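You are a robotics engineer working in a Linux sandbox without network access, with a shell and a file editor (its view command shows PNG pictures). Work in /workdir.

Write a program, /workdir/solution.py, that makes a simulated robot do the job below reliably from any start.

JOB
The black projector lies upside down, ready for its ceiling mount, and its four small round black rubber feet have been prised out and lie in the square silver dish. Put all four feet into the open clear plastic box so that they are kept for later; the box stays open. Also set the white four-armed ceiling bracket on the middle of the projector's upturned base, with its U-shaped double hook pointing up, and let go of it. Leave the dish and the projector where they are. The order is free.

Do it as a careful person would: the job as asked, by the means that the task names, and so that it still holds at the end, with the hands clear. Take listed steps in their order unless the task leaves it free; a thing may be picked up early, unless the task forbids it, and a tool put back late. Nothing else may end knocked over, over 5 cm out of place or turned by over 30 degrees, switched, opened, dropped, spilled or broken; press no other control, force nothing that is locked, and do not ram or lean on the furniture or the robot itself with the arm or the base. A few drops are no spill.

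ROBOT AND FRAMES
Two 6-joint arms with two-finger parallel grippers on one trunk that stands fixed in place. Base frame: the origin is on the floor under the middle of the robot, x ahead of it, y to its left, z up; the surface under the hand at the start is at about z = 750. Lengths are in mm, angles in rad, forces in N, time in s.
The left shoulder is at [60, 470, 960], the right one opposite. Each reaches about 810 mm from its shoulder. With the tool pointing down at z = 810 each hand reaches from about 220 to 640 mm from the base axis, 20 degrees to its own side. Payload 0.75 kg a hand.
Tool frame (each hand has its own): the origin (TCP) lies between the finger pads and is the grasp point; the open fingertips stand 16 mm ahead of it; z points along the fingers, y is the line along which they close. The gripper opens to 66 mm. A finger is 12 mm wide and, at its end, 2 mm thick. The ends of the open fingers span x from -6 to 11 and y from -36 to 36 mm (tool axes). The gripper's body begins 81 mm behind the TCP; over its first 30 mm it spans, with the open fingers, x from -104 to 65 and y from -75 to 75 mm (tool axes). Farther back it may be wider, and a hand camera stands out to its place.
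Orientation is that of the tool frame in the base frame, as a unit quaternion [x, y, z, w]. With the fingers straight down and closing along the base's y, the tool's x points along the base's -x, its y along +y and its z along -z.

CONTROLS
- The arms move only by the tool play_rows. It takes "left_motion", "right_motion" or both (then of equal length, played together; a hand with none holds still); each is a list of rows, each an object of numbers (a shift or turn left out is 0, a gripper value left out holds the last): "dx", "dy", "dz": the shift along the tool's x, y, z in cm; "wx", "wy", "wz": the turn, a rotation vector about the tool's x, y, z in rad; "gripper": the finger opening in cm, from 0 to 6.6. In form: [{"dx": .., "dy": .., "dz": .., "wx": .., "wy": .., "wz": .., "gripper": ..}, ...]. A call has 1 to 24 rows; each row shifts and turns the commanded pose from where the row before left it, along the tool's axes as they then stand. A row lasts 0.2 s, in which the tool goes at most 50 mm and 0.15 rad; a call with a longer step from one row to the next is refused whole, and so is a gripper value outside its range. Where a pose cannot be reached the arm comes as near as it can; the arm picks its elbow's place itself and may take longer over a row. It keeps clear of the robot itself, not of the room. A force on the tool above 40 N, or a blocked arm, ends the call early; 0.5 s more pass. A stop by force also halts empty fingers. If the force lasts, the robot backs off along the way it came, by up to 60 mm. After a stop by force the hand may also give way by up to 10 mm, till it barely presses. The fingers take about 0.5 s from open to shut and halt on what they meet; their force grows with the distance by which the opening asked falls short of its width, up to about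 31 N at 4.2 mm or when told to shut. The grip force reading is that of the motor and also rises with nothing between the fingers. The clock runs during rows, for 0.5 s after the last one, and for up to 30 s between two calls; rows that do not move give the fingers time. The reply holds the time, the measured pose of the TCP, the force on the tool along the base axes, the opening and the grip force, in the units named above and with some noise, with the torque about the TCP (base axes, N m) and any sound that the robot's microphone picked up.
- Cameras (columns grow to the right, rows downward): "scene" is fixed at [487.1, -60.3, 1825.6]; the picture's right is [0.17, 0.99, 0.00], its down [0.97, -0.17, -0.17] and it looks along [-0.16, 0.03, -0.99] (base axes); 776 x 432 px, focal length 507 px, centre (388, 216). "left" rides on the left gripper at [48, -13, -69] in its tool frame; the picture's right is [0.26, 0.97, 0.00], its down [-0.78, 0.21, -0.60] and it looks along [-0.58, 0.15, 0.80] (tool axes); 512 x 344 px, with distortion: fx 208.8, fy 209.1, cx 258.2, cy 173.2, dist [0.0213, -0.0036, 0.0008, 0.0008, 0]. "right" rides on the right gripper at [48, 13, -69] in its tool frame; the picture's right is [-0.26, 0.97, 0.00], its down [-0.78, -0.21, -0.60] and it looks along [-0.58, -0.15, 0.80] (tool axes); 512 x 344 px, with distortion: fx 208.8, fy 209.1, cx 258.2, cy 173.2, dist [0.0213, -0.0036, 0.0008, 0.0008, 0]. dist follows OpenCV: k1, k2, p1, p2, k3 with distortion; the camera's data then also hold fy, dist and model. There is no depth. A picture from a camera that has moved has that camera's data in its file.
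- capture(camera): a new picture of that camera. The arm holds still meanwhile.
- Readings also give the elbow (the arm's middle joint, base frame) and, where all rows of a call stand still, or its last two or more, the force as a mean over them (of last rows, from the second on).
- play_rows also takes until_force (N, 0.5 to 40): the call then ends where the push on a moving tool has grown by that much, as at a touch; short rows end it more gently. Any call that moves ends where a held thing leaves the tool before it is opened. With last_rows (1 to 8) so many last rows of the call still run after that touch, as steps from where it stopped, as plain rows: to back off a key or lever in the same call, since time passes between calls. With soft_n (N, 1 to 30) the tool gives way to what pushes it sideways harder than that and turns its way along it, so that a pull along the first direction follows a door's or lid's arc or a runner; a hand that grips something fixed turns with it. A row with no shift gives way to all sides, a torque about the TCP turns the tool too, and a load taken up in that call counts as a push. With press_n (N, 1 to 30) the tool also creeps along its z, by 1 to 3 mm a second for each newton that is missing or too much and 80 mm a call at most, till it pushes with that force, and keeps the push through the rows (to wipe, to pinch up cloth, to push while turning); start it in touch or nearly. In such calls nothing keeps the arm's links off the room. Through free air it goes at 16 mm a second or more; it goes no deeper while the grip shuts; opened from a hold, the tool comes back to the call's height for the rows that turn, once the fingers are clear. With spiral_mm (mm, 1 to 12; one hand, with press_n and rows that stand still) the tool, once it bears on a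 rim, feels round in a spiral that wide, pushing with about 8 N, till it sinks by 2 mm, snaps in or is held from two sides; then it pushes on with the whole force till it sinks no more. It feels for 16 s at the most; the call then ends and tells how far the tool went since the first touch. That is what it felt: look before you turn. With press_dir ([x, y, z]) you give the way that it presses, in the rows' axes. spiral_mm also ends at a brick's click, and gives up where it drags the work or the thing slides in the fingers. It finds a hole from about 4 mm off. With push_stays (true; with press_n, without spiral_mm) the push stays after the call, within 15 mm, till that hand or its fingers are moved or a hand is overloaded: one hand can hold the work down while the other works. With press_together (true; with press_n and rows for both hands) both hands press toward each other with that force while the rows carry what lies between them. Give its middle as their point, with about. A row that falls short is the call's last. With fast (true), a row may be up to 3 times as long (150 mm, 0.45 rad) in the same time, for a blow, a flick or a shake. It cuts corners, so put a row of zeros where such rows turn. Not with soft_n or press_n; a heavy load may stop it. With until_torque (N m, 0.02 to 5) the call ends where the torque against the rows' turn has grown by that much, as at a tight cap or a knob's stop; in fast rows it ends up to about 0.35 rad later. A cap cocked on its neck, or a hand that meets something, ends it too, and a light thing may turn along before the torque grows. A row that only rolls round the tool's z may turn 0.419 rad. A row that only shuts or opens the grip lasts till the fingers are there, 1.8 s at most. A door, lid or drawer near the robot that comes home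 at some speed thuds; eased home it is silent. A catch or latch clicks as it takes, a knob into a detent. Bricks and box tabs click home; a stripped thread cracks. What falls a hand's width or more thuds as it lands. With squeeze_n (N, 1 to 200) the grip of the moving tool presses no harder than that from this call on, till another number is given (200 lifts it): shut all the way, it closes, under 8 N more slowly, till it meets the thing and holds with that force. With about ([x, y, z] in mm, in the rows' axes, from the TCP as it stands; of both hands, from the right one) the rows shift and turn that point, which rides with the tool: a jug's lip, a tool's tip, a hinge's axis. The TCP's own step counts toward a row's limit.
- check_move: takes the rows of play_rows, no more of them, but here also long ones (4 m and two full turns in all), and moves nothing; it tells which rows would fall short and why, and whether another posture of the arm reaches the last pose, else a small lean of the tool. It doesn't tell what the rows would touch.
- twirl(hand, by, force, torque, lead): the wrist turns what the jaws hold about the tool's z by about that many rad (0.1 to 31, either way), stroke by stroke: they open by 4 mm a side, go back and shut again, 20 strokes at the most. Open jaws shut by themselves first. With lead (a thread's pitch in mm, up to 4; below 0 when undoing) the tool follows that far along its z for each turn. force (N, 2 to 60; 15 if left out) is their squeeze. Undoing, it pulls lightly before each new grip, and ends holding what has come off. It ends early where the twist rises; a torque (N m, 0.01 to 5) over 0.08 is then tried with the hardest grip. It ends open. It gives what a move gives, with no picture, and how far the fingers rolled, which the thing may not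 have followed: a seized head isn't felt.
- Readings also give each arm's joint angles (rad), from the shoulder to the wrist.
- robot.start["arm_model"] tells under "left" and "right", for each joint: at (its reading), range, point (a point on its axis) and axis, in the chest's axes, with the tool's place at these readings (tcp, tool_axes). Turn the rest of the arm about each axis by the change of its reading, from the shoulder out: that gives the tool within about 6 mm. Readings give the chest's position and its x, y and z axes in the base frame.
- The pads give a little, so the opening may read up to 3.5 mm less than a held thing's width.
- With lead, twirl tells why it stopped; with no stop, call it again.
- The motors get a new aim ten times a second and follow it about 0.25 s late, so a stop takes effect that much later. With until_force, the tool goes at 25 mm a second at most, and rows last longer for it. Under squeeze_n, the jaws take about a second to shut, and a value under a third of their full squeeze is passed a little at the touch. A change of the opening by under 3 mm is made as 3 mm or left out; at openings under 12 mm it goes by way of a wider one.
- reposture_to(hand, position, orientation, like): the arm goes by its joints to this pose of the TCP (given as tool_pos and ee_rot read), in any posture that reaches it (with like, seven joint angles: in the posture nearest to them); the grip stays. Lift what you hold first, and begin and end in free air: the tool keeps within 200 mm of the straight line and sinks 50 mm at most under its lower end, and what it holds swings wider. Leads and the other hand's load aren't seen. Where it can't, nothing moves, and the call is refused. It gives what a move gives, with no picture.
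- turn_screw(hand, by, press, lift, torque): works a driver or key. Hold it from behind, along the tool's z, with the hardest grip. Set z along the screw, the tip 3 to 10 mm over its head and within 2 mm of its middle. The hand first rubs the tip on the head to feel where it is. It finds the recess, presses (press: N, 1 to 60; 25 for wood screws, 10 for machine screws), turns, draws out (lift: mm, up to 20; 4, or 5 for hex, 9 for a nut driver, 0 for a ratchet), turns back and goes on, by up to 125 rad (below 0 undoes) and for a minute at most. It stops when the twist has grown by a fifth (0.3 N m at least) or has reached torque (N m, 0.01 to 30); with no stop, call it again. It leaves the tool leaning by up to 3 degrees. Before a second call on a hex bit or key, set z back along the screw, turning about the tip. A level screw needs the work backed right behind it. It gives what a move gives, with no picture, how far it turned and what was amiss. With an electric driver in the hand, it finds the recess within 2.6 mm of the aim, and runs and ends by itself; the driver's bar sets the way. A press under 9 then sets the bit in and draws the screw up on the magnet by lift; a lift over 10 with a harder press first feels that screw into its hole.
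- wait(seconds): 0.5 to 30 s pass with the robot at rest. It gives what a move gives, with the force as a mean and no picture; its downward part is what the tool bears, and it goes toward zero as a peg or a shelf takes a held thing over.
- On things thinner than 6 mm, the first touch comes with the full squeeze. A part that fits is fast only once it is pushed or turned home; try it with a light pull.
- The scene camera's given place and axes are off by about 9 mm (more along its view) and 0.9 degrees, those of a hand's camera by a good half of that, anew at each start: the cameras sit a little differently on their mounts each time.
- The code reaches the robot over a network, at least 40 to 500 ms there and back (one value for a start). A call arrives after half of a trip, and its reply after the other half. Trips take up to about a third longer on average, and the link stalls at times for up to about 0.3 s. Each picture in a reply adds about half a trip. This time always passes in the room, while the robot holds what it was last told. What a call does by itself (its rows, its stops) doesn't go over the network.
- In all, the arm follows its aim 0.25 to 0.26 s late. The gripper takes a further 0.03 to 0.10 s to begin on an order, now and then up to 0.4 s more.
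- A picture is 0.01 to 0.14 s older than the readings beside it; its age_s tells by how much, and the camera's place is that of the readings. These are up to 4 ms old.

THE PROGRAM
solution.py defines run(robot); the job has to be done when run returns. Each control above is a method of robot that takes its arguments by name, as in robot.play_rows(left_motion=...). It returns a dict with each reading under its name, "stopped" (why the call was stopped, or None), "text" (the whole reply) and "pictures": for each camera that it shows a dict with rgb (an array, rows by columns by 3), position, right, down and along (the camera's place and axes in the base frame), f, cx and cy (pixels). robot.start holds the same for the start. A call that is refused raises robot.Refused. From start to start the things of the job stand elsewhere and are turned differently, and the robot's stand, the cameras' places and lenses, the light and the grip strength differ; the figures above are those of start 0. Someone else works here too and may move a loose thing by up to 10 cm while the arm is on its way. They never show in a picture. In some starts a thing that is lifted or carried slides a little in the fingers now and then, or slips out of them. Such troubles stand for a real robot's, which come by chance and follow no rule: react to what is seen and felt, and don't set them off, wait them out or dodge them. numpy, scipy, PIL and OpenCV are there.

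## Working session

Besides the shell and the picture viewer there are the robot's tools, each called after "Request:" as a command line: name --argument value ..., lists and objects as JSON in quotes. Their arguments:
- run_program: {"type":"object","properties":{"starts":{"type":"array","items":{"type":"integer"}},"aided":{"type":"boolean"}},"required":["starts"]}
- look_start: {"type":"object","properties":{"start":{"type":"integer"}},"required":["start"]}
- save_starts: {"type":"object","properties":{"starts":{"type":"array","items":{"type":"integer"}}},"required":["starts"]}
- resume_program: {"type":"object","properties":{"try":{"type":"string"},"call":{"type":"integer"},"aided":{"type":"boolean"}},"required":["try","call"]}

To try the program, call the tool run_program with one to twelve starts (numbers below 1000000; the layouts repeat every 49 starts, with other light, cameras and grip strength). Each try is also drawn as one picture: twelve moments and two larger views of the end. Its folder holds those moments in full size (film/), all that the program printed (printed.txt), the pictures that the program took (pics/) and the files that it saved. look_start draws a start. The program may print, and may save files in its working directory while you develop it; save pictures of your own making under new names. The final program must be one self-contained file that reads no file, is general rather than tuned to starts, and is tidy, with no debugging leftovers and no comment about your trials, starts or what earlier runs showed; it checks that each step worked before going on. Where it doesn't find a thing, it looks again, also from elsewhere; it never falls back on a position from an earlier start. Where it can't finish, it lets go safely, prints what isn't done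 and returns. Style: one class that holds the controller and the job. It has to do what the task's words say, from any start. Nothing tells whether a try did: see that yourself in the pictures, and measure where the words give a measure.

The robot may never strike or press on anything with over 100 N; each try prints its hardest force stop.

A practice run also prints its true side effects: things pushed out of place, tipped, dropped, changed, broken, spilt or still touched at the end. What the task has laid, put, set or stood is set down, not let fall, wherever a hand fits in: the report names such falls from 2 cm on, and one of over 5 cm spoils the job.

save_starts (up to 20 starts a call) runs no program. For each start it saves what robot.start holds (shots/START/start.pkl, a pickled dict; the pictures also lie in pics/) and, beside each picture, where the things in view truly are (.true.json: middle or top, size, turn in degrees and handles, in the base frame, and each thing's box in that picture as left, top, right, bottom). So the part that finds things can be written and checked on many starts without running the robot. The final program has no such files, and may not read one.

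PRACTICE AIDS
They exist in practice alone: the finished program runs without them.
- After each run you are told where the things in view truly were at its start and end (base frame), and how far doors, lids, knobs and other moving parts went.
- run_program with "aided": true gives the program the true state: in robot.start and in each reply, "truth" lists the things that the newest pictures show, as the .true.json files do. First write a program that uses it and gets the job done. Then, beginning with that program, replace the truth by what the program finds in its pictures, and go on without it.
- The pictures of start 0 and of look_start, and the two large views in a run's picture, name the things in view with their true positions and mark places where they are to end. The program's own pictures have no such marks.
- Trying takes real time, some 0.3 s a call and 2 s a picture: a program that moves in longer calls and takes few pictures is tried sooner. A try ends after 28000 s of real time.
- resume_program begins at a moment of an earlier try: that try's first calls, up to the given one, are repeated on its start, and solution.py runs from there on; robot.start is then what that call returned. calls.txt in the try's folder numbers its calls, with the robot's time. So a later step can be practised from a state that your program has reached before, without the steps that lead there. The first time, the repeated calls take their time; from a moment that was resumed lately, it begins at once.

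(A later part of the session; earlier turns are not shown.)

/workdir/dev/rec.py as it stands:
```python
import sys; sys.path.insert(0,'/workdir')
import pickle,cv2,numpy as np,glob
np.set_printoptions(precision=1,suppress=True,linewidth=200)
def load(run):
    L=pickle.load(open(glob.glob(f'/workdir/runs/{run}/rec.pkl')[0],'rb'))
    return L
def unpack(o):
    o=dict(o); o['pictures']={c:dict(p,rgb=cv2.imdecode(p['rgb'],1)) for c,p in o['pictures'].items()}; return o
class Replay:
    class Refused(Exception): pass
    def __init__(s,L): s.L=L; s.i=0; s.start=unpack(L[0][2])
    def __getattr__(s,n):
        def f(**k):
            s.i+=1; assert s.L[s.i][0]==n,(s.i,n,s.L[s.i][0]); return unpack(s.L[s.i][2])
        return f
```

```bash
cd /workdir && wc -l src.py && sed -n 1,420p src.py
```

```text
1157 src.py
"""Puts four rubber feet into the clear box and sets the ceiling bracket on the upturned projector.

Lengths are in mm, poses are 4 x 4 matrices in the base frame, yaws and leans are in degrees.
"""
from contextlib import suppress
from types import SimpleNamespace

import cv2
import numpy as np
from scipy.ndimage import map_coordinates
from scipy.spatial import cKDTree
from scipy.spatial.transform import Rotation

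TABLE = 750.0
MIDDLE = np.array([450, 0, TABLE])
FEET = 4

# The arms. Joints: waist, shoulder, elbow, forearm roll, wrist bend, wrist roll.
SIDES = {"right": -1, "left": 1}
UPPER_ARM, FOREARM, HAND, CRANK = 305.8, 300.0, 199.7, 0.196
LIMITS = np.array([[-2.0, -1.6, 0.42, -2.6, 0.1, -2.95], [2.0, 2.0, 2.75, 2.6, 2.17, 2.95]])
# How far a command has to lead a joint that turns backward or forward, and what each mm of reach adds to that,
# without and with the bracket in the hand.
LAG = np.array([[-2, 0, -8, -3, -6, -2], [2, 4, 3, 3, 5, 4]]) / 1e3
LAG_PER_REACH = np.array([[[0, -86, -10, 0, 0, 0], [0, -15, -9, 0, 0, 0]],
                          [[0, -118, -14, 0, 0, 0], [0, -28, -13, 0, 0, 0]]]) / 1e6
STRENGTH = 1115.0  # the greatest lever at which a shoulder lifts the bracket
TRUNK_FRONT, TRUNK_TOP = 165.0, 920.0
WIDE, NARROW = 66.0, 22.0
TIP = np.array([4.45, 0, 16.3])

# The things, each in a frame under its middle.
FLOORS = {"dish": 4.0, "box": 3.0}
BOX_SPOTS = ((24, -3), (-24, 3), (8, 4), (-8, -4))
ARM_ROOTS = np.array([[41.6, 40.0], [44.5, -39.6], [-41.6, -39.4], [-44.8, 40.0]])
ARM_HOLES = np.array([[113.0, 61.4], [129.8, -62.0], [-124.5, -65.4], [-130.0, 62.0]])
HOOK_GRIP, HOOK_YAW, HOOK_WIDTH = (0, 0, 52), 113.8, 38.0
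SEAT = (2, 14, 112)
STICKERS = ((5, 83, 13, 13, 6.5), (92.5, 102, 13, 13, 6.5), (3, 50.5, 45, 13, 3), (-7, -73.5, 22, 15, 7.5))
# Rounded blocks: x, y, length, width, corner radius, height.
BLOCKS = {"dish": ((0, 0, 90, 90, 13, 12),),
          "box": ((0, 0, 162, 90, 24, 61),),
          "bracket": ((0, 0, 142, 142, 71, 28), (0, 0, 50, 50, 25, 80)),
          "projector": ((4, 2, 308, 280, 30, 98), (2, 14, 270, 210, 20, 116), (82, -108, 96, 116, 8, 120))}
TALL = ("box", "bracket", "projector")


def frame(position=(0, 0, 0), turn=(0, 0, 0)):
    """Poses from positions and rotation vectors."""
    position, turn = np.broadcast_arrays(np.asarray(position, float), np.asarray(turn, float))
    pose = np.tile(np.eye(4), position.shape[:-1] + (1, 1))
    pose[..., :3, :3] = Rotation.from_rotvec(turn.reshape(-1, 3).copy()).as_matrix().reshape(turn.shape + (3,))
    pose[..., :3, 3] = position
    return pose


def level(position, yaw):
    return frame(position, np.multiply.outer(np.radians(yaw), [0, 0, 1]))


def raised(pose, height):
    return frame((0, 0, height)) @ pose


def change(start, end):
    """Shift and rotation vector from one pose to another, in the axes of the first."""
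    step = np.linalg.inv(start) @ end
    return np.r_[step[:3, 3], Rotation.from_matrix(step[:3, :3]).as_rotvec()]


def apply(pose, points):
    moved = np.asarray(points, float) @ np.swapaxes(pose[..., :3, :3], -1, -2)
    return moved + (pose[:3, 3] if pose.ndim == 2 else pose[..., None, :3, 3])


def yaw_of(pose):
    return np.degrees(np.arctan2(pose[1, 0] - pose[0, 1], pose[0, 0] + pose[1, 1]))


def wrap(angle, period=360):
    return (angle + period / 2) % period - period / 2


def unit(vectors):
    return vectors / (np.linalg.norm(vectors, axis=-1, keepdims=True) + 1e-9)


def combinations(*choices):
    return [axis.ravel() for axis in np.meshgrid(*choices, indexing="ij")]


DOWN = frame(turn=(0, np.pi, 0))
SPOKES = level((0, 0, 0), np.arange(0, 360, 15))[:, :3, 0]


class ProjectorJob:
    """The arm controller, the picture reading and the job itself."""

    def __init__(self, robot):
        self.robot = robot
        self.reading = robot.start
        self.models = self.build_models()
        self.arms = [self.build_arm(name) for name in SIDES]
        self.things = {}
        self.scene = None
        self.feet_in_box = 0
        self.feet_seen = []
        self.tried_spots = []
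        self.seated = False
        # A Kalman filter holds the joints' offsets, the scene camera's error and the things' places.
        self.errors = np.zeros((3, 6))
        joints = np.radians([1.3, 1.0, 1.3, 3.5, 2.2, 3.5])
        self.doubt = np.diag(np.r_[joints, joints, 7, 7, 14, np.radians([0.7] * 3), np.zeros(3 * len(BLOCKS))] ** 2)

    # ------------------------------------------------------------------ kinematics

    def build_arm(self, name):
        shoulder = np.add(self.reading["arm_model"][name]["point"][1], self.reading["chest position"])
        arm = SimpleNamespace(name=name, index=list(SIDES).index(name), side=SIDES[name], shoulder=shoulder,
                              command=None, parked=False, extra_lag=np.zeros((2, 2, 6)), caution=6.0,
                              mount_share=0.0, taken_at=None)
        picture = self.reading["pictures"][name]
        arm.given_mount = arm.mount = np.linalg.inv(self.forward(arm, self.joints(arm))) @ self.given_pose(picture)
        arm.brightest = np.float32(picture["rgb"]).max(-1)
        return arm

    def joints(self, arm):
        angles = np.delete(self.reading[arm.name + "_joint angles"], 2)
        return angles * [-arm.side, 1, 1, -arm.side, 1, -arm.side] + [0, CRANK, -CRANK, 0, 0, 0]

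    def tool(self, arm):
        """Where the hand truly is, as far as the pictures have shown."""
        return self.forward(arm, self.joints(arm) + self.errors[arm.index])

    def opening(self, arm):
        return self.reading[arm.name + "_grip_width"]

    @staticmethod
    def forward(arm, joints):
        pose = frame(arm.shoulder)
        for angle, axis, length in zip(joints.T, (2, 1, 1, 2, 1, 2), (0, UPPER_ARM, FOREARM, 0, HAND, 0)):
            pose = pose @ frame(turn=np.multiply.outer(angle, np.eye(3)[axis])) @ frame((0, 0, length))
        return pose

    @staticmethod
    def inverse(arm, poses, loaded=False):
        """Joint angles with the elbow up; a pose that is too far is drawn in toward the shoulder."""
        x, y, z = (poses[..., :3, 3] - HAND * poses[..., :3, 2] - arm.shoulder).T
        stretch = (x * x + y * y + z * z - UPPER_ARM ** 2 - FOREARM ** 2) / (2 * UPPER_ARM * FOREARM)
        waist, elbow = np.arctan2(y, x), np.arccos(np.clip(stretch, -1, 0.76 if loaded else 0.9))
        shoulder = np.arctan2(np.hypot(x, y), z) - np.arctan2(np.sin(elbow), UPPER_ARM / FOREARM + np.cos(elbow))
        undo = frame(turn=np.multiply.outer(shoulder + elbow, [0, -1, 0])) @ level((0, 0, 0), -np.degrees(waist))
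        wrist = undo @ poses
        return np.stack([waist, shoulder, elbow, np.arctan2(wrist[..., 1, 2], wrist[..., 0, 2]),
                         np.arccos(np.clip(wrist[..., 2, 2], -1, 1)),
                         np.arctan2(wrist[..., 2, 1], -wrist[..., 2, 0])], -1)

    def strain(self, arm, poses):
        """0 for a pose that the arm takes with ease, more near its limits, infinite beyond them."""
        waist, _, elbow, forearm, bend, roll = self.inverse(arm, poses).T
        x, _, z = apply(poses, self.hand_points(NARROW)).T
        room = np.array([(elbow - 0.46) / 0.3, (2.65 - elbow) / 0.2, (bend - 0.25) / 0.3, (2.1 - bend) / 0.2,
                         (2.4 - abs(forearm)) / 0.8, (2.8 - abs(roll)) / 0.8, (1.8 - abs(waist)) / 0.2,
                         np.maximum(x - TRUNK_FRONT, z - TRUNK_TOP).min(0) / 25])
        return self.shortfall(room).sum(0)

    @staticmethod
    def shortfall(room):
        return np.where(room < 0, np.inf, np.clip(1 - room, 0, 1) ** 2)

    @staticmethod
    def hand_pose(point, yaw, lean=0.0, toward=None, grip=TIP):
        """The pose that brings the tool's point `grip` to `point`, fingers down but leaning toward a heading."""
        heading = np.radians(yaw if toward is None else toward)
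        axis = np.stack([np.sin(heading), -np.cos(heading), 0 * heading], -1)
        leaning = frame(point, axis * np.radians(lean)[..., None])
        return leaning @ level((0, 0, 0), yaw) @ DOWN @ frame(-np.asarray(grip))

    @staticmethod
    def heading(arm, point):
        return np.degrees(np.arctan2(point[1] - arm.shoulder[1], point[0] - arm.shoulder[0]))

    @staticmethod
    def reach(arm, poses):
        return np.linalg.norm(poses[..., :2, 3] - arm.shoulder[:2], axis=-1)

    def lever(self, arm, poses):
        """A measure of the torque on the shoulder with the bracket in the hand."""
        elbow = UPPER_ARM * np.sin(self.inverse(arm, poses)[..., 1])
        return 0.17 * elbow + 0.78 * self.reach(arm, poses @ frame((0, 0, -HAND))) + self.reach(arm, poses)

    def lifting_strain(self, arm, poses):
        """A stretched arm is too weak for the bracket, and the friction in its joints reads as a great force."""
        weakness = self.shortfall((STRENGTH - self.lever(arm, poses)) / 120)
        stretch = self.shortfall((self.inverse(arm, raised(poses, 120))[..., 2] - 0.66) / 0.36)
        return arm.caution * (weakness + stretch / 3)

    def path(self, arm, start, end, count=40):
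        """Poses between two, with the wrist going round the shoulder and the hand keeping its lean."""
        ends = []
        for pose in (start, end):
            wrist, yaw = apply(pose, (0, 0, -HAND)), yaw_of(pose @ DOWN)
            heading = self.heading(arm, wrist)
            ends.append([heading, np.hypot(*(wrist - arm.shoulder)[:2]), wrist[2] - arm.shoulder[2],
                         wrap(yaw - heading), *change(level(wrist, yaw), pose @ DOWN)[3:]])
        steps = np.linspace(*ends, count)
        return (level(arm.shoulder, steps[:, 0]) @ level(steps[:, [1, 1, 2]] * [1, 0, 1], steps[:, 3])
                @ frame(turn=steps[:, 4:]) @ DOWN @ frame((0, 0, HAND)))

    # ------------------------------------------------------------------ motion

    def sync(self, arm):
        """Commands the arm to where it stands, so that the pose on which the rows build is known."""
        command = np.clip(self.joints(arm), *LIMITS)
        pose = self.forward(arm, command)
        with suppress(self.robot.Refused):
            self.reading = self.robot.reposture_to(
                hand=arm.name, position=pose[:3, 3].tolist(), like=list(self.reading[arm.name + "_joint angles"]),
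                orientation=Rotation.from_matrix(pose[:3, :3]).as_quat().tolist())
        arm.command = command

    def play(self, arm, rows):
        """Plays rows; raises InterruptedError if they are cut short."""
        arm.parked = False
        for first in range(0, len(rows), 24):
            try:
                self.reading = self.robot.play_rows(**{arm.name + "_motion": rows[first:first + 24]})
                trouble = self.reading["stopped"] or next((key for key in self.reading if "out of reach" in key), None)
            except self.robot.Refused as refusal:
                trouble = repr(refusal)
            if trouble:
                arm.command = None
                raise InterruptedError(trouble)

    def rows_along(self, arm, commands, speed):
        """Rows that lead evenly through a series of joint commands; a heavily loaded shoulder turns slowly."""
        poses = self.forward(arm, commands)
        steps = np.array([change(a, b) for a, b in zip(poses, poses[1:])])
        shares = np.maximum(np.linalg.norm(steps[:, :3], axis=1), 330 * np.linalg.norm(steps[:, 3:], axis=1)) / speed
        if self.holds_bracket(arm):
            shoulder_speed = np.interp(self.lever(arm, poses[1:]), (880, 1000), (0.06, 0.012))
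            shares = np.maximum(shares, np.abs(np.diff(commands[:, 1])) / shoulder_speed)
        along = np.r_[0, np.cumsum(shares + 1e-6)]
        stops = np.linspace(0, along[-1], int(along[-1]) + 2)
        poses = self.forward(arm, np.stack([np.interp(stops, along, joint) for joint in commands.T], 1))
        return [dict(zip(("dx", "dy", "dz", "wx", "wy", "wz"), (change(a, b) / [10, 10, 10, 1, 1, 1]).tolist()))
                for a, b in zip(poses, poses[1:])]

    def move(self, arm, *goals, speed=36.0, opening=None, free=True):
        """Moves through the goals. Each joint is led by the lag of its friction, which is refined in free air."""
        if arm.command is None:
            self.sync(arm)
        poses = np.vstack([self.path(arm, a, b) for a, b in zip((self.tool(arm),) + goals, goals)])
        loaded = int(self.holds_bracket(arm))
        angles = np.clip(np.unwrap(self.inverse(arm, poses, loaded), axis=0) - self.errors[arm.index], *LIMITS)
        forward, commands = np.full(6, 0.5), [arm.command]
        for before, after, reach in zip(angles, angles[1:], self.reach(arm, poses)):
            lag = LAG + LAG_PER_REACH[loaded] * reach + arm.extra_lag[loaded]
            forward = np.clip(forward + (after - before) / 0.003, 0, 1)
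            commands.append(after + lag[0] * (1 - forward) + lag[1] * forward)
        arm.command = angles[-1] + lag.mean(0)
        rows = self.rows_along(arm, np.array(commands), speed) + [{"dx": 0.0}] * 2
        rows += self.rows_along(arm, np.array([commands[-1], arm.command]), 36.0)
        if opening is not None:
            rows[0]["gripper"] = opening / 10
        self.play(arm, rows)
        if free:
            self.refine_lag(arm, angles[-1] - self.joints(arm), forward, loaded)

    @staticmethod
    def refine_lag(arm, short, forward, loaded):
        """Learns from how far the joints fell short. More than friction explains means that the command is lost."""
        extra = arm.extra_lag[loaded]
        if not loaded and np.abs(short + extra).max() > 0.04:
            arm.command, arm.extra_lag = None, np.zeros_like(arm.extra_lag)
        else:
            gain = 0.15 + 0.35 * np.array([1 - forward, forward])
            arm.extra_lag[loaded] = np.clip(extra + gain * np.clip(short, -0.02, 0.02), -0.04, 0.04)

    def settle(self, arm, goal, within):
        """Repeats a short move till the hand is at the goal; raises InterruptedError if it does not get near."""
        for _ in range(5):
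            if self.miss(arm, goal) < within:
                return
            self.move(arm, goal, speed=15.0)
        if self.miss(arm, goal) > 3 * within:
            raise InterruptedError("the hand does not get to its place")

    def miss(self, arm, goal):
        reachable = self.forward(arm, self.inverse(arm, goal, self.holds_bracket(arm)))
        step = change(reachable @ frame(TIP), self.tool(arm) @ frame(TIP))
        return np.linalg.norm(np.r_[goal[:3, :3] @ step[:3] * [1, 1, 0.4], 50 * step[3:]])

    def travel(self, arm, goal, opening=None):
        """Goes to the goal over whatever stands between."""
        self.move(arm, *self.overpass(arm, goal, self.hand_points(WIDE), BLOCKS), goal, opening=opening)

    def lift(self, arm, height):
        self.move(arm, raised(self.tool(arm), height), speed=20.0)

    def height_over(self, arm, goal):
        return self.tool(arm)[2, 3] - goal[2, 3]

    def lower(self, arm, goal):
        """Goes down to the goal in stages; raises InterruptedError if something is in the way."""
        height = self.height_over(arm, goal)
        for above in np.linspace(height, 0, 2 + int(abs(height) / 25))[1:]:
            self.move(arm, raised(goal, above), speed=10.0, free=False)
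            if self.height_over(arm, goal) > above + 8 or self.miss(arm, raised(goal, above)) > 9:
                raise InterruptedError("something is in the way below the hand")

    def touch_down(self, arm, goal, start, give):
        """Steps down from `start` above the goal and on past it, till the shoulder is held back by `give` rad."""
        give *= self.reach(arm, goal)
        for above in np.arange(start, -8 - give, -0.5 * give):
            if self.height_over(arm, goal) > above:
                self.move(arm, raised(goal, above), speed=10.0, free=False)
            if self.height_over(arm, goal) > above + give:
                break

    def grip(self, arm, opening):
        self.play(arm, [{"gripper": opening / 10}, {"dx": 0.0}])
        return self.opening(arm)

    def park(self, arm):
        if not arm.parked:
            rest = self.hand_pose(arm.shoulder + [200, 140 * arm.side, 90], 20 * arm.side)
            start = self.tool(arm)
            self.move(arm, raised(start, max(0, TABLE + 190 - start[2, 3])), rest)
            arm.parked = True

    def holds_foot(self, arm):
        return arm.taken_at is not None and 1.5 < self.opening(arm) < 13

    def holds_bracket(self, arm):
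        return arm.taken_at is not None and 28 < self.opening(arm) < 50

    def carried(self, arm, name="bracket"):
        """The pose in the tool frame of a thing that has come along since the grip."""
        return np.linalg.inv(arm.taken_at) @ self.things[name]

    def let_go(self, arm):
        arm.taken_at = None
        self.grip(arm, WIDE if self.opening(arm) > NARROW + 3 else NARROW - 4)
        self.lift(arm, 75)

    def free_hand(self, arm):
        """Puts what the hand holds back where it was taken, or else straight down, lets go and draws the hand up."""
        with suppress(InterruptedError):
            if arm.taken_at is not None and np.linalg.norm((self.tool(arm) - arm.taken_at)[:2, 3]) > 25:
                if self.holds_bracket(arm):
                    self.carry_over(arm, arm.taken_at)
                elif self.holds_foot(arm):
                    self.travel(arm, raised(arm.taken_at, 25))
            if self.holds_foot(arm):
                self.lower(arm, raised(arm.taken_at, 2))
        for _ in range(3):
            with suppress(InterruptedError):
                if self.holds_bracket(arm):
                    height = (self.tool(arm) @ self.carried(arm))[2, 3] - TABLE
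                    self.touch_down(arm, raised(self.tool(arm), -height), height - 5, 0.016)
                self.let_go(arm)
                return

    def attempt(self, step, *args):
        """Does a step and gives its result; where a motion is cut short, frees the hands and gives None."""
        try:
            return step(*args)
        except InterruptedError as trouble:
            print(f"{step.__name__} was cut short: {trouble}")
            for arm in self.arms:
                if not arm.parked:
                    self.free_hand(arm)
            return None

    # ------------------------------------------------------------------ room to move

    def outside(self, name, points, block=0):
        """How far the points lie outside a block of a thing, seen from above."""
        if name not in self.things:
            return np.full(np.shape(points)[:-1], np.inf)
        x, y, length, width, radius, _ = BLOCKS[name][block]
        local = apply(np.linalg.inv(self.things[name]), points)[..., :2]
        over = np.abs(local - [x, y]) - [length / 2 - radius, width / 2 - radius]
        return np.linalg.norm(np.maximum(over, 0), axis=-1) + np.minimum(over.max(-1), 0) - radius

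    def blocks(self, names):
        """The name, number and top of each block of the named things."""
        return [(name, k, self.things[name][2, 3] + block[5])
                for name in names if name in self.things for k, block in enumerate(BLOCKS[name])]

    def within(self, name, point):
        return self.outside(name, point) < 0

    def gap(self, points, names):
        """The distance of the points from the named things."""
        gaps = [np.maximum(self.outside(name, points, k), points[..., 2] - top) for name, k, top in self.blocks(names)]
        return np.min(gaps + [np.full(points.shape[:-1], np.inf)], 0)

    def overpass(self, arm, goal, points, names):
        """The hand's pose and its goal, both raised so that points that ride with it pass over the named things."""
        poses = self.path(arm, self.tool(arm), goal)
        swept = apply(poses, points)
        tops = [np.where(self.outside(name, swept, k) < 30, top, TABLE) for name, k, top in self.blocks(names)]
        height = (np.max(tops, 0, initial=TABLE + 25) + 30 + poses[:, 2:3, 3] - swept[..., 2]).max()
        return [raised(pose, max(0, height - pose[2, 3])) for pose in (poses[0], goal)]

    @staticmethod
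    def hand_points(opening):
        """Points round the gripper, its camera and its fingers; the last one lies between the fingertips."""
        rings = [((-20, 20), opening / 2 + 28, -40), ((-8, 14), opening / 2 + 11, -5), ((65,), 35, -56),
                 ((-104, -70), 30, -81), ((-35, 35), 75, -81), ((65,), 35, -111), ((-35, 35), 75, -111),
                 ((-40, 40), 40, -160)]
        return [(x, side * y, z) for xs, y, z in rings for x in xs for side in (-1, 0, 1)] + [TIP]

    def crowding(self, poses, opening, names):
        """0 where the hand has room beside the named things, more as it nears them, infinite where it hits."""
        return self.shortfall((self.gap(apply(poses, self.hand_points(opening)[:-1]), names).min(-1) - 3) / 20)

    def best_pose(self, arm, poses, cost, opening, names):
```

```bash
cd /workdir && sed -n 420,470p src.py; grep -n "def \|# -----" src.py | sed -n 60,200p
```

```text
    def best_pose(self, arm, poses, cost, opening, names):
        """The cheapest pose that the arm can take without hitting the named things, or None."""
        cost = cost + self.strain(arm, poses) + 2 * self.crowding(poses, opening, names)
        return poses[cost.argmin()] if np.isfinite(cost.min()) else None

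    # ------------------------------------------------------------------ pictures

    @staticmethod
    def given_pose(picture):
        u, _, v = np.linalg.svd(np.array([picture["right"], picture["down"], picture["along"]], float).T)
        pose = frame(picture["position"])
        pose[:3, :3] = u @ v
        return pose

    def look(self, arm=None):
        """A new picture from a hand's camera, or from the scene camera."""
        camera = arm.name if arm else "scene"
        picture = self.robot.capture(camera=camera)["pictures"][camera]
        red, green, blue = cv2.split(cv2.GaussianBlur(np.asarray(picture["rgb"], np.float32), (0, 0), 0.6))
        view = SimpleNamespace(
            arm=arm, index=arm.index if arm else 2, given=self.given_pose(picture),
            focal=np.array([picture["f"], picture.get("fy", picture["f"])]), centre=(picture["cx"], picture["cy"]),
            dist=picture.get("dist", np.zeros(5)), light=np.maximum(red, blue), pale=green - 0.45 * red,
            redness=(red - green) / (red + 20), clear=np.ones(red.shape, np.uint8))
        if arm:
            view.joints = self.inverse(arm, view.given @ np.linalg.inv(arm.given_mount))
            if self.opening(arm) > WIDE - 1 and arm.mount_share < 0.85:
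                self.find_mount(view)
            self.hide_fingers(view)
        view.clear[cv2.dilate(np.uint8(blue > 1.3 * red + 25), np.ones((9, 9))) > 0] = 0
        view.pose = self.camera_pose(view, self.errors[view.index])
        if not arm:
            self.hide_arms(view)
        return view

    def camera_pose(self, view, error):
        if view.arm:
            return self.forward(view.arm, view.joints + error) @ view.arm.mount
        return view.given @ frame(error[:3], error[3:])

    @staticmethod
    def project(view, points):
        local = (points - view.pose[:3, 3]) @ view.pose[:3, :3]
        x, y = (local[..., axis] / np.maximum(local[..., 2], 1.0) for axis in (0, 1))
        k1, k2, p1, p2 = view.dist[:4]
        r = np.minimum(x * x + y * y, 4)
        gain = 1 + k1 * r + k2 * r * r + np.clip(2 * p1 * y + 2 * p2 * x, -0.1, 0.1)
        return np.stack([x * gain + p2 * r, y * gain + p1 * r], -1) * view.focal + view.centre

    @staticmethod
    def sample(image, pixels, mode="nearest"):
461:    def project(view, points):
470:    def sample(image, pixels, mode="nearest"):
474:    def cast(view, points, height):
480:    def ground(centre, half, step):
484:    def overhead(self, view, image, ground):
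489:    def edges_in(self, view, pose, points, tangents):
494:    def fit_edges(self, view, image, points, tangents, pose, spread, bloom=0.0):
496:        def moved(by):
520:    def find_mount(self, view):
546:    def hide_fingers(self, view):
557:    def hide_arms(self, view):
563:    # ------------------------------------------------------------------ finding things
566:    def outline(length, width, radius, pose, wall=0.0, spacing=5.0):
578:    def build_models(self):
601:    def silhouette(view, model, pose):
608:    def search(self, view, image, model, guess, reach, swing):
627:    def sensitivity(self, view, pose):
635:    def match(self, view, name, guess, reach, swing=180):
648:    def slot(self, name):
652:    def learn(self, view, name, fit, height):
678:    def observe(self, view, name, around=None):
701:    def survey(self):
708:    def find(self, *names):
720:    def look_at(self, arm, point, sight, yaw, opening=None):
734:    def inspect(self, arm, name, sight, yaw, opening=None):
746:    def peaks(spots, score, least):
752:    def black_spots(self, view, ground, step):
768:    def pale_spots(self, view, ground, step):
781:    def feet_in(self, view, centre, reach):
797:    # ------------------------------------------------------------------ the feet
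799:    def nearest_arm(self, *points):
802:    def in_box(self, foot):
805:    def foot_grasp(self, arm, foot):
819:    def pick_foot(self, arm, foot):
839:    def look_closely(self, arm, foot):
851:    def cornered(self, foot):
854:    def draw_out(self, arm, foot):
873:    def pinch(self, arm, grasp):
886:    def turned(self, arm, height, turn):
891:    def peel(self, arm, push):
901:    def box_yaw(self, arm):
906:    def put_foot(self, arm):
927:    def count_feet(self, arm):
938:    def loose_feet(self, view, centre, reach):
944:    def feet_to_fetch(self):
961:    def stow_foot(self):
976:    # ------------------------------------------------------------------ the bracket
978:    def bare_wood(self, ground):
993:    def standing_risk(self, places):
1011:    def holding_cost(self, arm, poses):
1017:    def plan_carry(self, under_way=None):
1057:    def take_bracket(self, leg):
1083:    def carry_over(self, arm, goal):
1090:    def carry_bracket(self, leg):
1114:    def bracket_seated(self):
1118:    def move_bracket(self):
1132:    # ------------------------------------------------------------------ the job
1134:    def repeat(self, step, times):
1139:    def run(self):
1156:def run(robot):
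```

```bash
cd /workdir && awk 'NR>=880' src.py
```

```text
            if self.height_over(arm, floor) < 1.2:
                break
        if self.miss(arm, grasp) < 4.5:
            arm.taken_at = self.tool(arm)
            self.grip(arm, 0)

    def turned(self, arm, height, turn):
        """The pose of the grip, raised and turned about the fingertips to the side with more room."""
        poses = raised(arm.taken_at, height) @ frame(TIP, np.outer([1, -1], turn)) @ frame(-TIP)
        return poses[(self.strain(arm, poses) + 2 * self.crowding(poses, NARROW, TALL)).argmin()]

    def peel(self, arm, push):
        """Tips the held foot against the dish, to which rubber can cling, and lifts it; tells whether it came alone."""
        self.move(arm, self.turned(arm, -push, (0.16, 0, 0)), speed=15.0, free=False)
        self.move(arm, raised(self.tool(arm), 12), self.turned(arm, 35, (0, 0, 0.35)), speed=20.0)
        view = self.look(arm)
        lying = self.match(view, "dish", self.things["dish"], 9, 5)
        hanging = self.match(view, "dish", self.tool(arm) @ self.carried(arm, "dish"), 9, 5)
        share = min(0.8, max(0.5, lying.matched / (lying.seen + 0.01)))
        return self.holds_foot(arm) and hanging.matched < max(0.2, share * hanging.seen)

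    def box_yaw(self, arm):
        """The hand's yaw at which its fingers open along the box."""
        heading = self.heading(arm, self.things["box"][:3, 3])
        return heading + wrap(yaw_of(self.things["box"]) + 90 - heading, 180)

    def put_foot(self, arm):
        """Brings the held foot down to the floor of the box and lets go; tells whether it was held till then."""
        for _ in range(4):
            view = self.inspect(arm, "box", (-10, 0, 50), self.box_yaw(arm))
            if not view or not self.holds_foot(arm):
                return False
            spot = apply(self.things["box"], (*BOX_SPOTS[self.feet_in_box % FEET], FLOORS["box"] + 56))
            leans, inward = combinations(np.arange(0, 13.0), (0, 0.3, 1))
            spots = spot + np.outer(inward, (self.things["box"][:3, 3] - spot) * [1, 1, 0])
            poses = self.hand_pose(spots, self.box_yaw(arm), leans, self.heading(arm, spot), (0, 0, TIP[2] - 50))
            goal = self.best_pose(arm, poses, leans / 4 + 3 * inward, NARROW, ("bracket", "projector"))
            if goal is None:
                return False
            if np.linalg.norm((goal - self.tool(arm))[:2, 3]) < 50:
                self.settle(arm, raised(goal, 70), 3.0)
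                self.lower(arm, goal)
                held = self.holds_foot(arm)
                self.let_go(arm)
                return held
        return False

    def count_feet(self, arm):
        """Counts the feet in the box, from more sides if some seem to be missing."""
        counts = []
        for turn in (0, 50, -50):
            view = self.inspect(arm, "box", (0, 0, 70), self.box_yaw(arm) + turn, WIDE)
            if view:
                counts.append(sum(self.in_box(foot) for foot in self.feet_in(view, self.things["box"][:3, 3], 90)))
                self.feet_in_box = max(counts)
                if self.feet_in_box >= FEET:
                    break

    def loose_feet(self, view, centre, reach):
        """The feet outside the box that a picture shows, nearest first."""
        feet = [foot for foot in (self.feet_in(view, centre, reach) if view else []) if not self.in_box(foot)]
        self.feet_seen = sorted(feet, key=lambda foot: np.linalg.norm(foot - centre))
        return self.feet_seen

    def feet_to_fetch(self):
        """Yields feet that are not yet in the box: those in the dish, then those on the table round about."""
        arm = self.nearest_arm(self.things["dish"][:3, 3], self.things["box"][:3, 3])
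        for turn in (0, -80) if self.feet_in_box < FEET else ():
            view = self.inspect(arm, "dish", (-10, 0, 100), self.heading(arm, self.things["dish"][:3, 3]) + turn, WIDE)
            yield from self.loose_feet(view, self.things["dish"][:3, 3], 60)
        self.count_feet(arm)
        if self.feet_in_box < FEET:
            self.survey()
            dish, box = (self.things[name][:3, 3] for name in ("dish", "box"))
            middle = (dish + box) / 2
            round_about = apply(level(middle, np.arange(0, 360, 60)), [(170, 0, 0)])[:, 0]
            specks = [foot for foot in self.loose_feet(self.scene, middle, 350) if not self.within("dish", foot)]
            for place in [middle, *specks[:5], dish, box, *round_about]:
                view = self.look_at(arm, place, (-20, 0, 130), self.heading(arm, place) - 30, WIDE)
                yield from self.loose_feet(view, place, 130)

    def stow_foot(self):
        """Moves one foot into the box; tells whether there is none left to move."""
        for foot in self.feet_to_fetch():
            arm = self.nearest_arm(foot, self.things["box"][:3, 3])
            tries = sum(np.linalg.norm(foot - spot) < 6 for spot in self.tried_spots)
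            if tries >= 3 or self.foot_grasp(arm, foot) is None:
                continue
            self.tried_spots.append(foot)
            if self.pick_foot(arm, foot) and self.put_foot(arm):
                self.feet_in_box += 1
            if arm.taken_at is not None:
                self.free_hand(arm)
            return False
        return True

    # ------------------------------------------------------------------ the bracket

    def bare_wood(self, ground):
        """Where the scene picture shows the table with nothing on it but the things of the job, and its near edge."""
        redness, seen = self.overhead(self.scene, self.scene.redness, ground)
        grey = np.median(redness[self.within("projector", ground)])
        wood = np.median(redness[seen & (redness > grey + 0.15)])
        share = cv2.medianBlur((redness - grey) / (wood - grey), 3)
        bare = np.uint8(seen & (share > 0.35) & (share < 1.6))
        edge = ground[(bare.mean(1) > 0.3).argmax(), 0, 0]
        covered = apply(self.things["bracket"], self.models["bracket"].edges[:, :3])
        bare[cKDTree(self.cast(self.scene, covered, TABLE)).query(ground)[0] < 18] = 1
        for name, k, top in self.blocks(BLOCKS):
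            for height in (TABLE, top):
                bare[self.outside(name, self.cast(self.scene, ground, height), k) < 14] = 1
        return bare, edge

    def standing_risk(self, places):
        """How risky it is to stand the bracket on the table at each of these poses; it may straddle the dish."""
        step, half, rim = 4.0, 125, 10.5
        bare, table_edge = self.bare_wood(self.ground(MIDDLE, half, step))
        room = step * cv2.distanceTransform(bare, cv2.DIST_L2, 5)
        arms = np.vstack([ARM_HOLES + along * unit(ARM_HOLES - ARM_ROOTS) for along in (1, -12, -24, -42)])
        disc = self.outline(121, 121, 60.5, frame(), spacing=30)[:, :2]
        risk = np.zeros(len(places))
        for part, over_dish in ((arms[:-4], 8.0), (np.vstack([arms[-4:], disc]), 0.7)):
            open_ = np.isfinite(risk)
            points = apply(places[open_], np.pad(part, ((0, 0), (0, 1))))
            clearance = np.minimum(self.gap(points, ("box", "projector")), points[..., 0] - table_edge).min(1) - rim
            unknown = self.sample(room, (points - MIDDLE)[..., 1::-1] / step + half).min(1) - rim
            beside_dish = 2 * self.shortfall((self.outside("dish", points).min(1) - rim - 1) / 20)
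            risk[open_] += (3 * self.shortfall((clearance - 5) / 25) + 4 * self.shortfall(np.maximum(unknown, 0) / 26)
                            + np.minimum(beside_dish, over_dish))
        return risk

    def holding_cost(self, arm, poses):
        cost = self.strain(arm, poses)
        able = np.isfinite(cost)
        cost[able] += 3 * self.crowding(poses[able], WIDE, ("box", "projector"))
        return cost

    def plan_carry(self, under_way=None):
        """The first leg of the cheapest way to the projector, which may pass the bracket on by way of the table.

        A leg has an arm, a hold (the hand's pose in the bracket's frame), the place to which the bracket is slid before
        it is lifted, and its goal. A leg under way keeps its arm and hold. Gives None where there is no way.
        """
        x, y, yaw = combinations(np.arange(240, 640, 9), np.arange(-200, 201, 9), np.arange(0, 360, 6))
        rests = level(np.stack([x, y, 0 * x + TABLE], 1), yaw)
        reaches = np.array([self.reach(arm, rests) for arm in self.arms])
        rests = rests[(reaches.min(0) < 670) & (reaches.max(0) < 730)]
        risk = self.standing_risk(rests)
        askew, flip = combinations([0, -4, 4, -8, 8], [0, 180])
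        ends = np.vstack([self.things["projector"] @ level(SEAT, askew + flip), rests[np.isfinite(risk)]])
        risk = np.r_[np.abs(askew) / 4, risk[np.isfinite(risk)]]

        lengths = np.arange(0, 161, 10)
        shifts = apply(level((0, 0, 0), np.arange(0, 360, 20)), np.outer(lengths, [1, 0, 0]))
        slid = frame(shifts.reshape(-1, 3)) @ self.things["bracket"]
        sliding = self.standing_risk(slid).reshape(shifts.shape[:2]) + 1 + lengths / 80
        sliding = np.maximum.accumulate(np.where(lengths > 0, sliding, 0), axis=1).ravel()

        legs = []
        for arm in self.arms:
            for yaw, lean in zip(*combinations([HOOK_YAW, HOOK_YAW + 180], np.arange(0, 56, 5))):
                hold = self.hand_pose(HOOK_GRIP, yaw, lean, grip=TIP - [0, 0, 10])
                holding, lifting = self.holding_cost(arm, ends @ hold), self.lifting_strain(arm, ends @ hold)
                here = self.holding_cost(arm, slid @ hold)
                starting = sliding + np.maximum(here[0], here) + self.lifting_strain(arm, slid @ hold)
                legs.append(SimpleNamespace(
                    number=len(legs), arm=arm, hold=hold, slid=slid[starting.argmin()], starting=starting.min(),
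                    taking=holding + lifting, ending=holding + lifting / 3 + risk + 2 + (lean / 50) ** 4))
        remaining = np.where(np.arange(len(ends)) < len(askew), 0, np.inf)
        for _ in range(2):
            remaining = np.min([remaining] + [leg.taking + (leg.ending + remaining).min() for leg in legs], 0)
        for leg in legs:
            leg.goal = ends[(leg.ending + remaining).argmin()]
            leg.cost = (leg.ending + remaining).min() + (0 if under_way else leg.starting)
        best = legs[under_way.number] if under_way else min(legs, key=lambda leg: leg.cost)
        return best if np.isfinite(best.cost) else None

    def take_bracket(self, leg):
        """Grips the bracket across both plates of its hook, if it is still where the plan had it, and slides it."""
        arm, planned = leg.arm, self.things["bracket"]
        if not self.inspect(arm, "bracket", (-60, 0, 150), yaw_of(planned @ leg.hold @ DOWN), WIDE):
            return False
        grasp = self.things["bracket"] @ leg.hold
        if (np.linalg.norm(change(planned, self.things["bracket"]) * [1, 1, 1, 0, 0, 200]) > 40
                or self.best_pose(arm, grasp[None], 0, WIDE, ("box", "projector")) is None):
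            return False
        self.travel(arm, raised(grasp, 50))
        self.settle(arm, raised(grasp, 50), 3.0)
        fit = self.match(self.look(), "bracket", self.things["bracket"], 120, 45)
        if fit.matched > 0.3 and np.linalg.norm(change(self.things["bracket"], fit.pose)[:2]) > 12:
            return False
        self.lower(arm, grasp)
        self.settle(arm, grasp, 2.0)
        slide = frame((leg.slid - planned)[:3, 3])
        if abs(self.grip(arm, 0) - HOOK_WIDTH) > 4:
            self.let_go(arm)
            return False
        if slide[:3, 3].any():
            self.move(arm, slide @ grasp, speed=4.0, free=False)
            self.things["bracket"] = frame((self.tool(arm) - grasp)[:3, 3] * [1, 1, 0]) @ self.things["bracket"]
        arm.taken_at = self.tool(arm)
        return self.holds_bracket(arm)

    def carry_over(self, arm, goal):
        """Lifts the held bracket and carries it over what stands between, till it hangs a little above its goal."""
        points = [*self.hand_points(WIDE), *apply(self.carried(arm), self.models["bracket"].edges[::3, :3])]
        for pose in self.overpass(arm, goal, points, ("box", "projector")):
            self.move(arm, pose, speed=16.0)
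            self.settle(arm, pose, 4.0)

    def carry_bracket(self, leg):
        """Carries the held bracket along a leg, lines it up under the scene camera and sets it down."""
        arm, carried = leg.arm, self.carried(leg.arm)
        for _ in range(3):
            self.carry_over(arm, leg.goal @ leg.hold)
            view, before = self.look(), dict(self.things)
            if not any([self.observe(view, name) and np.linalg.norm(change(before[name], self.things[name])[:2]) > 15
                        for name in ("projector", "box", "dish")]):
                break
            leg = self.plan_carry(leg)
            if leg is None:
                raise InterruptedError("there is no place left for the bracket")
        self.lower(arm, raised(leg.goal @ leg.hold, 25))
        hanging = self.tool(arm) @ carried
        fit = self.match(self.look(), "bracket", hanging, 30, 15)
        if fit.matched > 0.25:
            carried = np.linalg.inv(self.tool(arm)) @ level((*fit.pose[:2, 3], hanging[2, 3]), yaw_of(fit.pose))
        goal = leg.goal @ np.linalg.inv(carried)
        self.settle(arm, raised(goal, 18), 2.5)
        self.touch_down(arm, goal, 2, 0.016)
        self.things["bracket"] = leg.goal
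        self.doubt[self.slot("bracket"), self.slot("bracket")] += [1e4, 1e4, 1]
        self.let_go(arm)

    def bracket_seated(self):
        off = change(self.things["projector"] @ frame(SEAT), self.things["bracket"])
        return np.linalg.norm(off[:3]) < 9 and abs(wrap(np.degrees(off[5]), 180)) < 11

    def move_bracket(self):
        """Moves the bracket one leg nearer to its seat; tells whether there is no leg left to do."""
        if not self.find("bracket", "projector"):
            return True
        self.seated = self.bracket_seated()
        leg = None if self.seated else self.plan_carry()
        if leg and self.take_bracket(leg):
            try:
                self.carry_bracket(leg)
            except InterruptedError:
                leg.arm.caution *= 3
                raise
        return leg is None

    # ------------------------------------------------------------------ the job

    def repeat(self, step, times):
        for _ in range(times):
            if self.attempt(step):
                break

    def run(self):
        self.attempt(self.find, *BLOCKS)
        can_stow = "dish" in self.things and "box" in self.things
        if can_stow:
            self.repeat(self.stow_foot, 4 * FEET)
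        self.repeat(self.move_bracket, 12)
        if can_stow and self.feet_in_box < FEET:
            self.tried_spots.clear()
            self.repeat(self.stow_foot, 2 * FEET)
        for arm in self.arms:
            self.attempt(self.park, arm)
        if self.feet_in_box < FEET:
            print(f"Not done: only {self.feet_in_box} of {FEET} rubber feet were seen in the box.")
        if not self.seated:
            print("Not done: the bracket was not seen on the middle of the projector.")


def run(robot):
    ProjectorJob(robot).run()
```

```bash
cd /workdir && sed -n 676,745p src.py; sed -n 797,880p src.py; ls runs | tail -8; cat dev/tr.sh; cat dev/calls.py
```

```text
            self.doubt[joints, joints] += np.square([0.001, 0.001, 0.002, 0.003, 0.003, 0.003])

    def observe(self, view, name, around=None):
        """Looks for a thing in a picture, first where it was, and notes where it is; tells whether it was seen."""
        guesses = [(self.things[name], reach) for reach in (20, 140)] if name in self.things else []
        if around is not None:
            guesses.append((frame(around), 250 if view.arm else 560))
            if name == "bracket" and "projector" in self.things:
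                guesses.append((self.things["projector"] @ frame(SEAT), 120))
        rivals = {"dish", "box", "projector"} - {name} if name in FLOORS else ()
        best = None
        for guess, reach in guesses:
            near = reach < 50
            fit = self.match(view, name, guess, reach, 10 if near else 180)
            needed = max(0.25 if near else 0.35, 0.6 * fit.seen)
            if fit.matched < needed or any(self.within(rival, fit.pose[:3, 3]) for rival in rivals):
                continue
            if best is None or fit.matched > best[0].matched + 0.05:
                best = fit, guess[2, 3]
                if fit.matched > max(0.4, 0.8 * fit.seen):
                    break
        if best:
            self.learn(view, name, *best)
        return best is not None

    def survey(self):
        """Clears the view and finds the things with the scene camera; gives the names of those it saw."""
        for arm in self.arms:
            self.park(arm)
        self.scene = self.look()
        return [name for name in ("projector", "box", "dish", "bracket") if self.observe(self.scene, name, MIDDLE)]

    def find(self, *names):
        """Finds the things with the scene camera, or else with the hands' cameras; tells whether all were seen."""
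        missing = set(names) - set(self.survey())
        if missing:
            missing -= set(self.survey())
        for place in MIDDLE + np.outer([-100, -300, 100, 300], [0, 1, 0]):
            if missing:
                arm = self.nearest_arm(place)
                view = self.look_at(arm, place, (-120, 0, 230), self.heading(arm, place), WIDE)
                missing = {name for name in missing if not (view and self.observe(view, name, place))}
        return not missing

    def look_at(self, arm, point, sight, yaw, opening=None):
        """A picture with `point` at the place `sight` of the tool frame and the hand turned near to yaw, or None."""
        for other in self.arms:
            if other is not arm:
                self.park(other)
        turns, leans = combinations(np.arange(-180, 180, 15), np.arange(0, 41, 5))
        poses = self.hand_pose(point, yaw + turns, leans, self.heading(arm, point), sight)
        cost = np.abs(turns) / 60 + leans / 20
        pose = self.best_pose(arm, poses, cost, opening or self.opening(arm), self.things)
        if pose is None:
            return None
        self.travel(arm, pose, opening)
        return self.look(arm)

    def inspect(self, arm, name, sight, yaw, opening=None):
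        """Finds a thing with a hand's camera, if need be from other sides; gives the picture that shows it, or None."""
        for turn in (0, 40, -40):
            point = self.things[name][:3, 3] + [0, 0, self.models[name].top]
            view = self.look_at(arm, point, sight, yaw + turn, opening)
            if view and arm.mount_share > 0 and self.observe(view, name):
                return view
            if turn or not self.observe(self.look(), name):
                self.survey()
        return None

    @staticmethod
    # ------------------------------------------------------------------ the feet

    def nearest_arm(self, *points):
        return min(self.arms, key=lambda arm: max(np.linalg.norm(point - arm.shoulder) for point in points))

    def in_box(self, foot):
        return self.outside("box", foot) < -10

    def foot_grasp(self, arm, foot):
        """A pose with the fingertips on both sides of a foot, off centre where a wall or another foot is near."""
        heading = self.heading(arm, foot)
        turns, leans, x, y = combinations(np.arange(-120, 121, 10), np.arange(0, 36, 2.5), (0, -2, 2), (0, -4, 4))
        poses = self.hand_pose(foot, heading + turns, leans, heading, TIP + np.c_[x, y, 0 * x])
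        tips = apply(poses, TIP + np.transpose(combinations((-5, 0, 5), (-NARROW / 2 - 2, NARROW / 2 + 2), 0)))
        room = (self.outside("dish", tips) + 4) * (-1 if self.within("dish", foot) else 1) - 6
        for other in self.feet_seen:
            if other is not foot:
                room = np.minimum(room, np.linalg.norm(tips - other, axis=-1) - 5)
        cost = (np.interp(room.min(1), (-20, 0, 3), (21, 1, 0)) + np.abs(x) / 3 + np.abs(y) / 4
                + np.ptp(tips[..., 2], axis=1) / 4 + np.abs(turns) / 200)
        return self.best_pose(arm, poses, cost, NARROW, TALL)

    def pick_foot(self, arm, foot):
        """Comes down over a foot till a close look finds it under the fingers; tells whether it was then lifted."""
        for _ in range(3):
            grasp = self.foot_grasp(arm, foot)
            if grasp is None:
                return False
            above = frame(foot - apply(grasp, TIP) + [0, 0, 22]) @ grasp
            self.travel(arm, above, NARROW)
            self.settle(arm, above, 4.0)
            aimed, foot = foot, self.look_closely(arm, foot)
            if foot is None:
                return False
            if np.linalg.norm(foot - aimed) < 8:
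                if self.cornered(foot):
                    self.draw_out(arm, foot)
                else:
                    self.pinch(arm, frame(foot - aimed) @ grasp)
                break
        return any(self.holds_foot(arm) and self.peel(arm, push) for push in (2, 4, 6))

    def look_closely(self, arm, foot):
        """The foot nearest to where one was seen, or None. By the dish's wall, the hand's reflection can hide it."""
        view = self.look(arm)
        on_dish = apply(np.linalg.inv(self.things["dish"]), foot)
        in_dish = self.within("dish", foot) and self.observe(view, "dish")
        if in_dish:
            foot = apply(self.things["dish"], on_dish)
        feet = self.loose_feet(view, foot, 110)
        if in_dish and self.outside("dish", foot) > -16 and all(np.linalg.norm(foot - other) > 8 for other in feet):
            return foot
        return feet[0] if feet else None

    def cornered(self, foot):
        return self.within("dish", foot) and np.abs(apply(np.linalg.inv(self.things["dish"]), foot)[:2]).min() > 29.5

    def draw_out(self, arm, foot):
        """Slides the fingertips into a corner of the dish, nips the foot that lies there and draws it inward."""
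        dish = self.things["dish"]
        out = unit(dish[:3, :2] @ np.sign(apply(np.linalg.inv(dish), foot)[:2]))
        turns, leans = combinations((0, 180), np.arange(0, 21, 2.5))
        poses = self.hand_pose(foot, np.degrees(np.arctan2(out[1], out[0])) + turns, leans, self.heading(arm, foot))
        grasp = self.best_pose(arm, poses, leans / 5, NARROW, TALL)
        if grasp is not None:
            inside = frame(-14 * out) @ grasp
            self.move(arm, raised(inside, 22), opening=12.5)
            self.settle(arm, raised(inside, 10), 1.6)
            self.touch_down(arm, inside, 0.5, 0.006)
            inside = raised(inside, self.height_over(arm, inside) + 0.5)
            self.move(arm, inside, speed=10.0, free=False)
            self.move(arm, frame(12 * out) @ inside, speed=3.0, free=False)
            self.grip(arm, 0)
            self.move(arm, inside, speed=3.0, free=False)
            self.let_go(arm)

    def pinch(self, arm, grasp):
        """Feels for the floor, eases the fingertips off it and shuts them."""
        self.settle(arm, raised(grasp, 10), 1.6)
        self.touch_down(arm, grasp, 0.5, 0.006)
        floor = raised(grasp, self.height_over(arm, grasp))
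        for above in (0.8, 0.0, -0.6, -1.2):
            self.move(arm, raised(floor, above), speed=10.0, free=False)
            if self.height_over(arm, floor) < 1.2:
032_start61
032_start72
033_start22
033_start33
033_start34
033_start56
033_start63
033_start80
#!/bin/sh
awk -v a=$2 -v b=$3 '$1>=a && $1<=b' /workdir/runs/$1/trace.txt | grep -vE "${4:-match|learn|settle}" | sed 's/lag.*\]\]//; s/-> None//' | cut -c1-${5:-150}
import sys; sys.path.insert(0,'/workdir/dev')
from rec import *
from src import *
L=load(sys.argv[1]); J=ProjectorJob(Replay(L))
for i in range(int(sys.argv[2]),min(len(L),int(sys.argv[3]))):
    f,k,o=L[i]
    if f=='capture': continue
    h=k.get('hand') or ('left' if 'left_motion' in k else 'right'); a=J.arms[h=='left']; J.reading=o; q=J.joints(a)
    print(i,f[:4],h[0],len(k.get(h+'_motion',[])),np.round(o[h+'_tool_pos']).astype(int),'F',np.round(o[h+'_ft_force']).astype(int),'T',np.round(o[h+'_wrist_torque'],1),'el %.2f b %.2f'%(q[2],q[4]),o[h+'_grip_width'],(o['stopped'] or '')[10:45])
```

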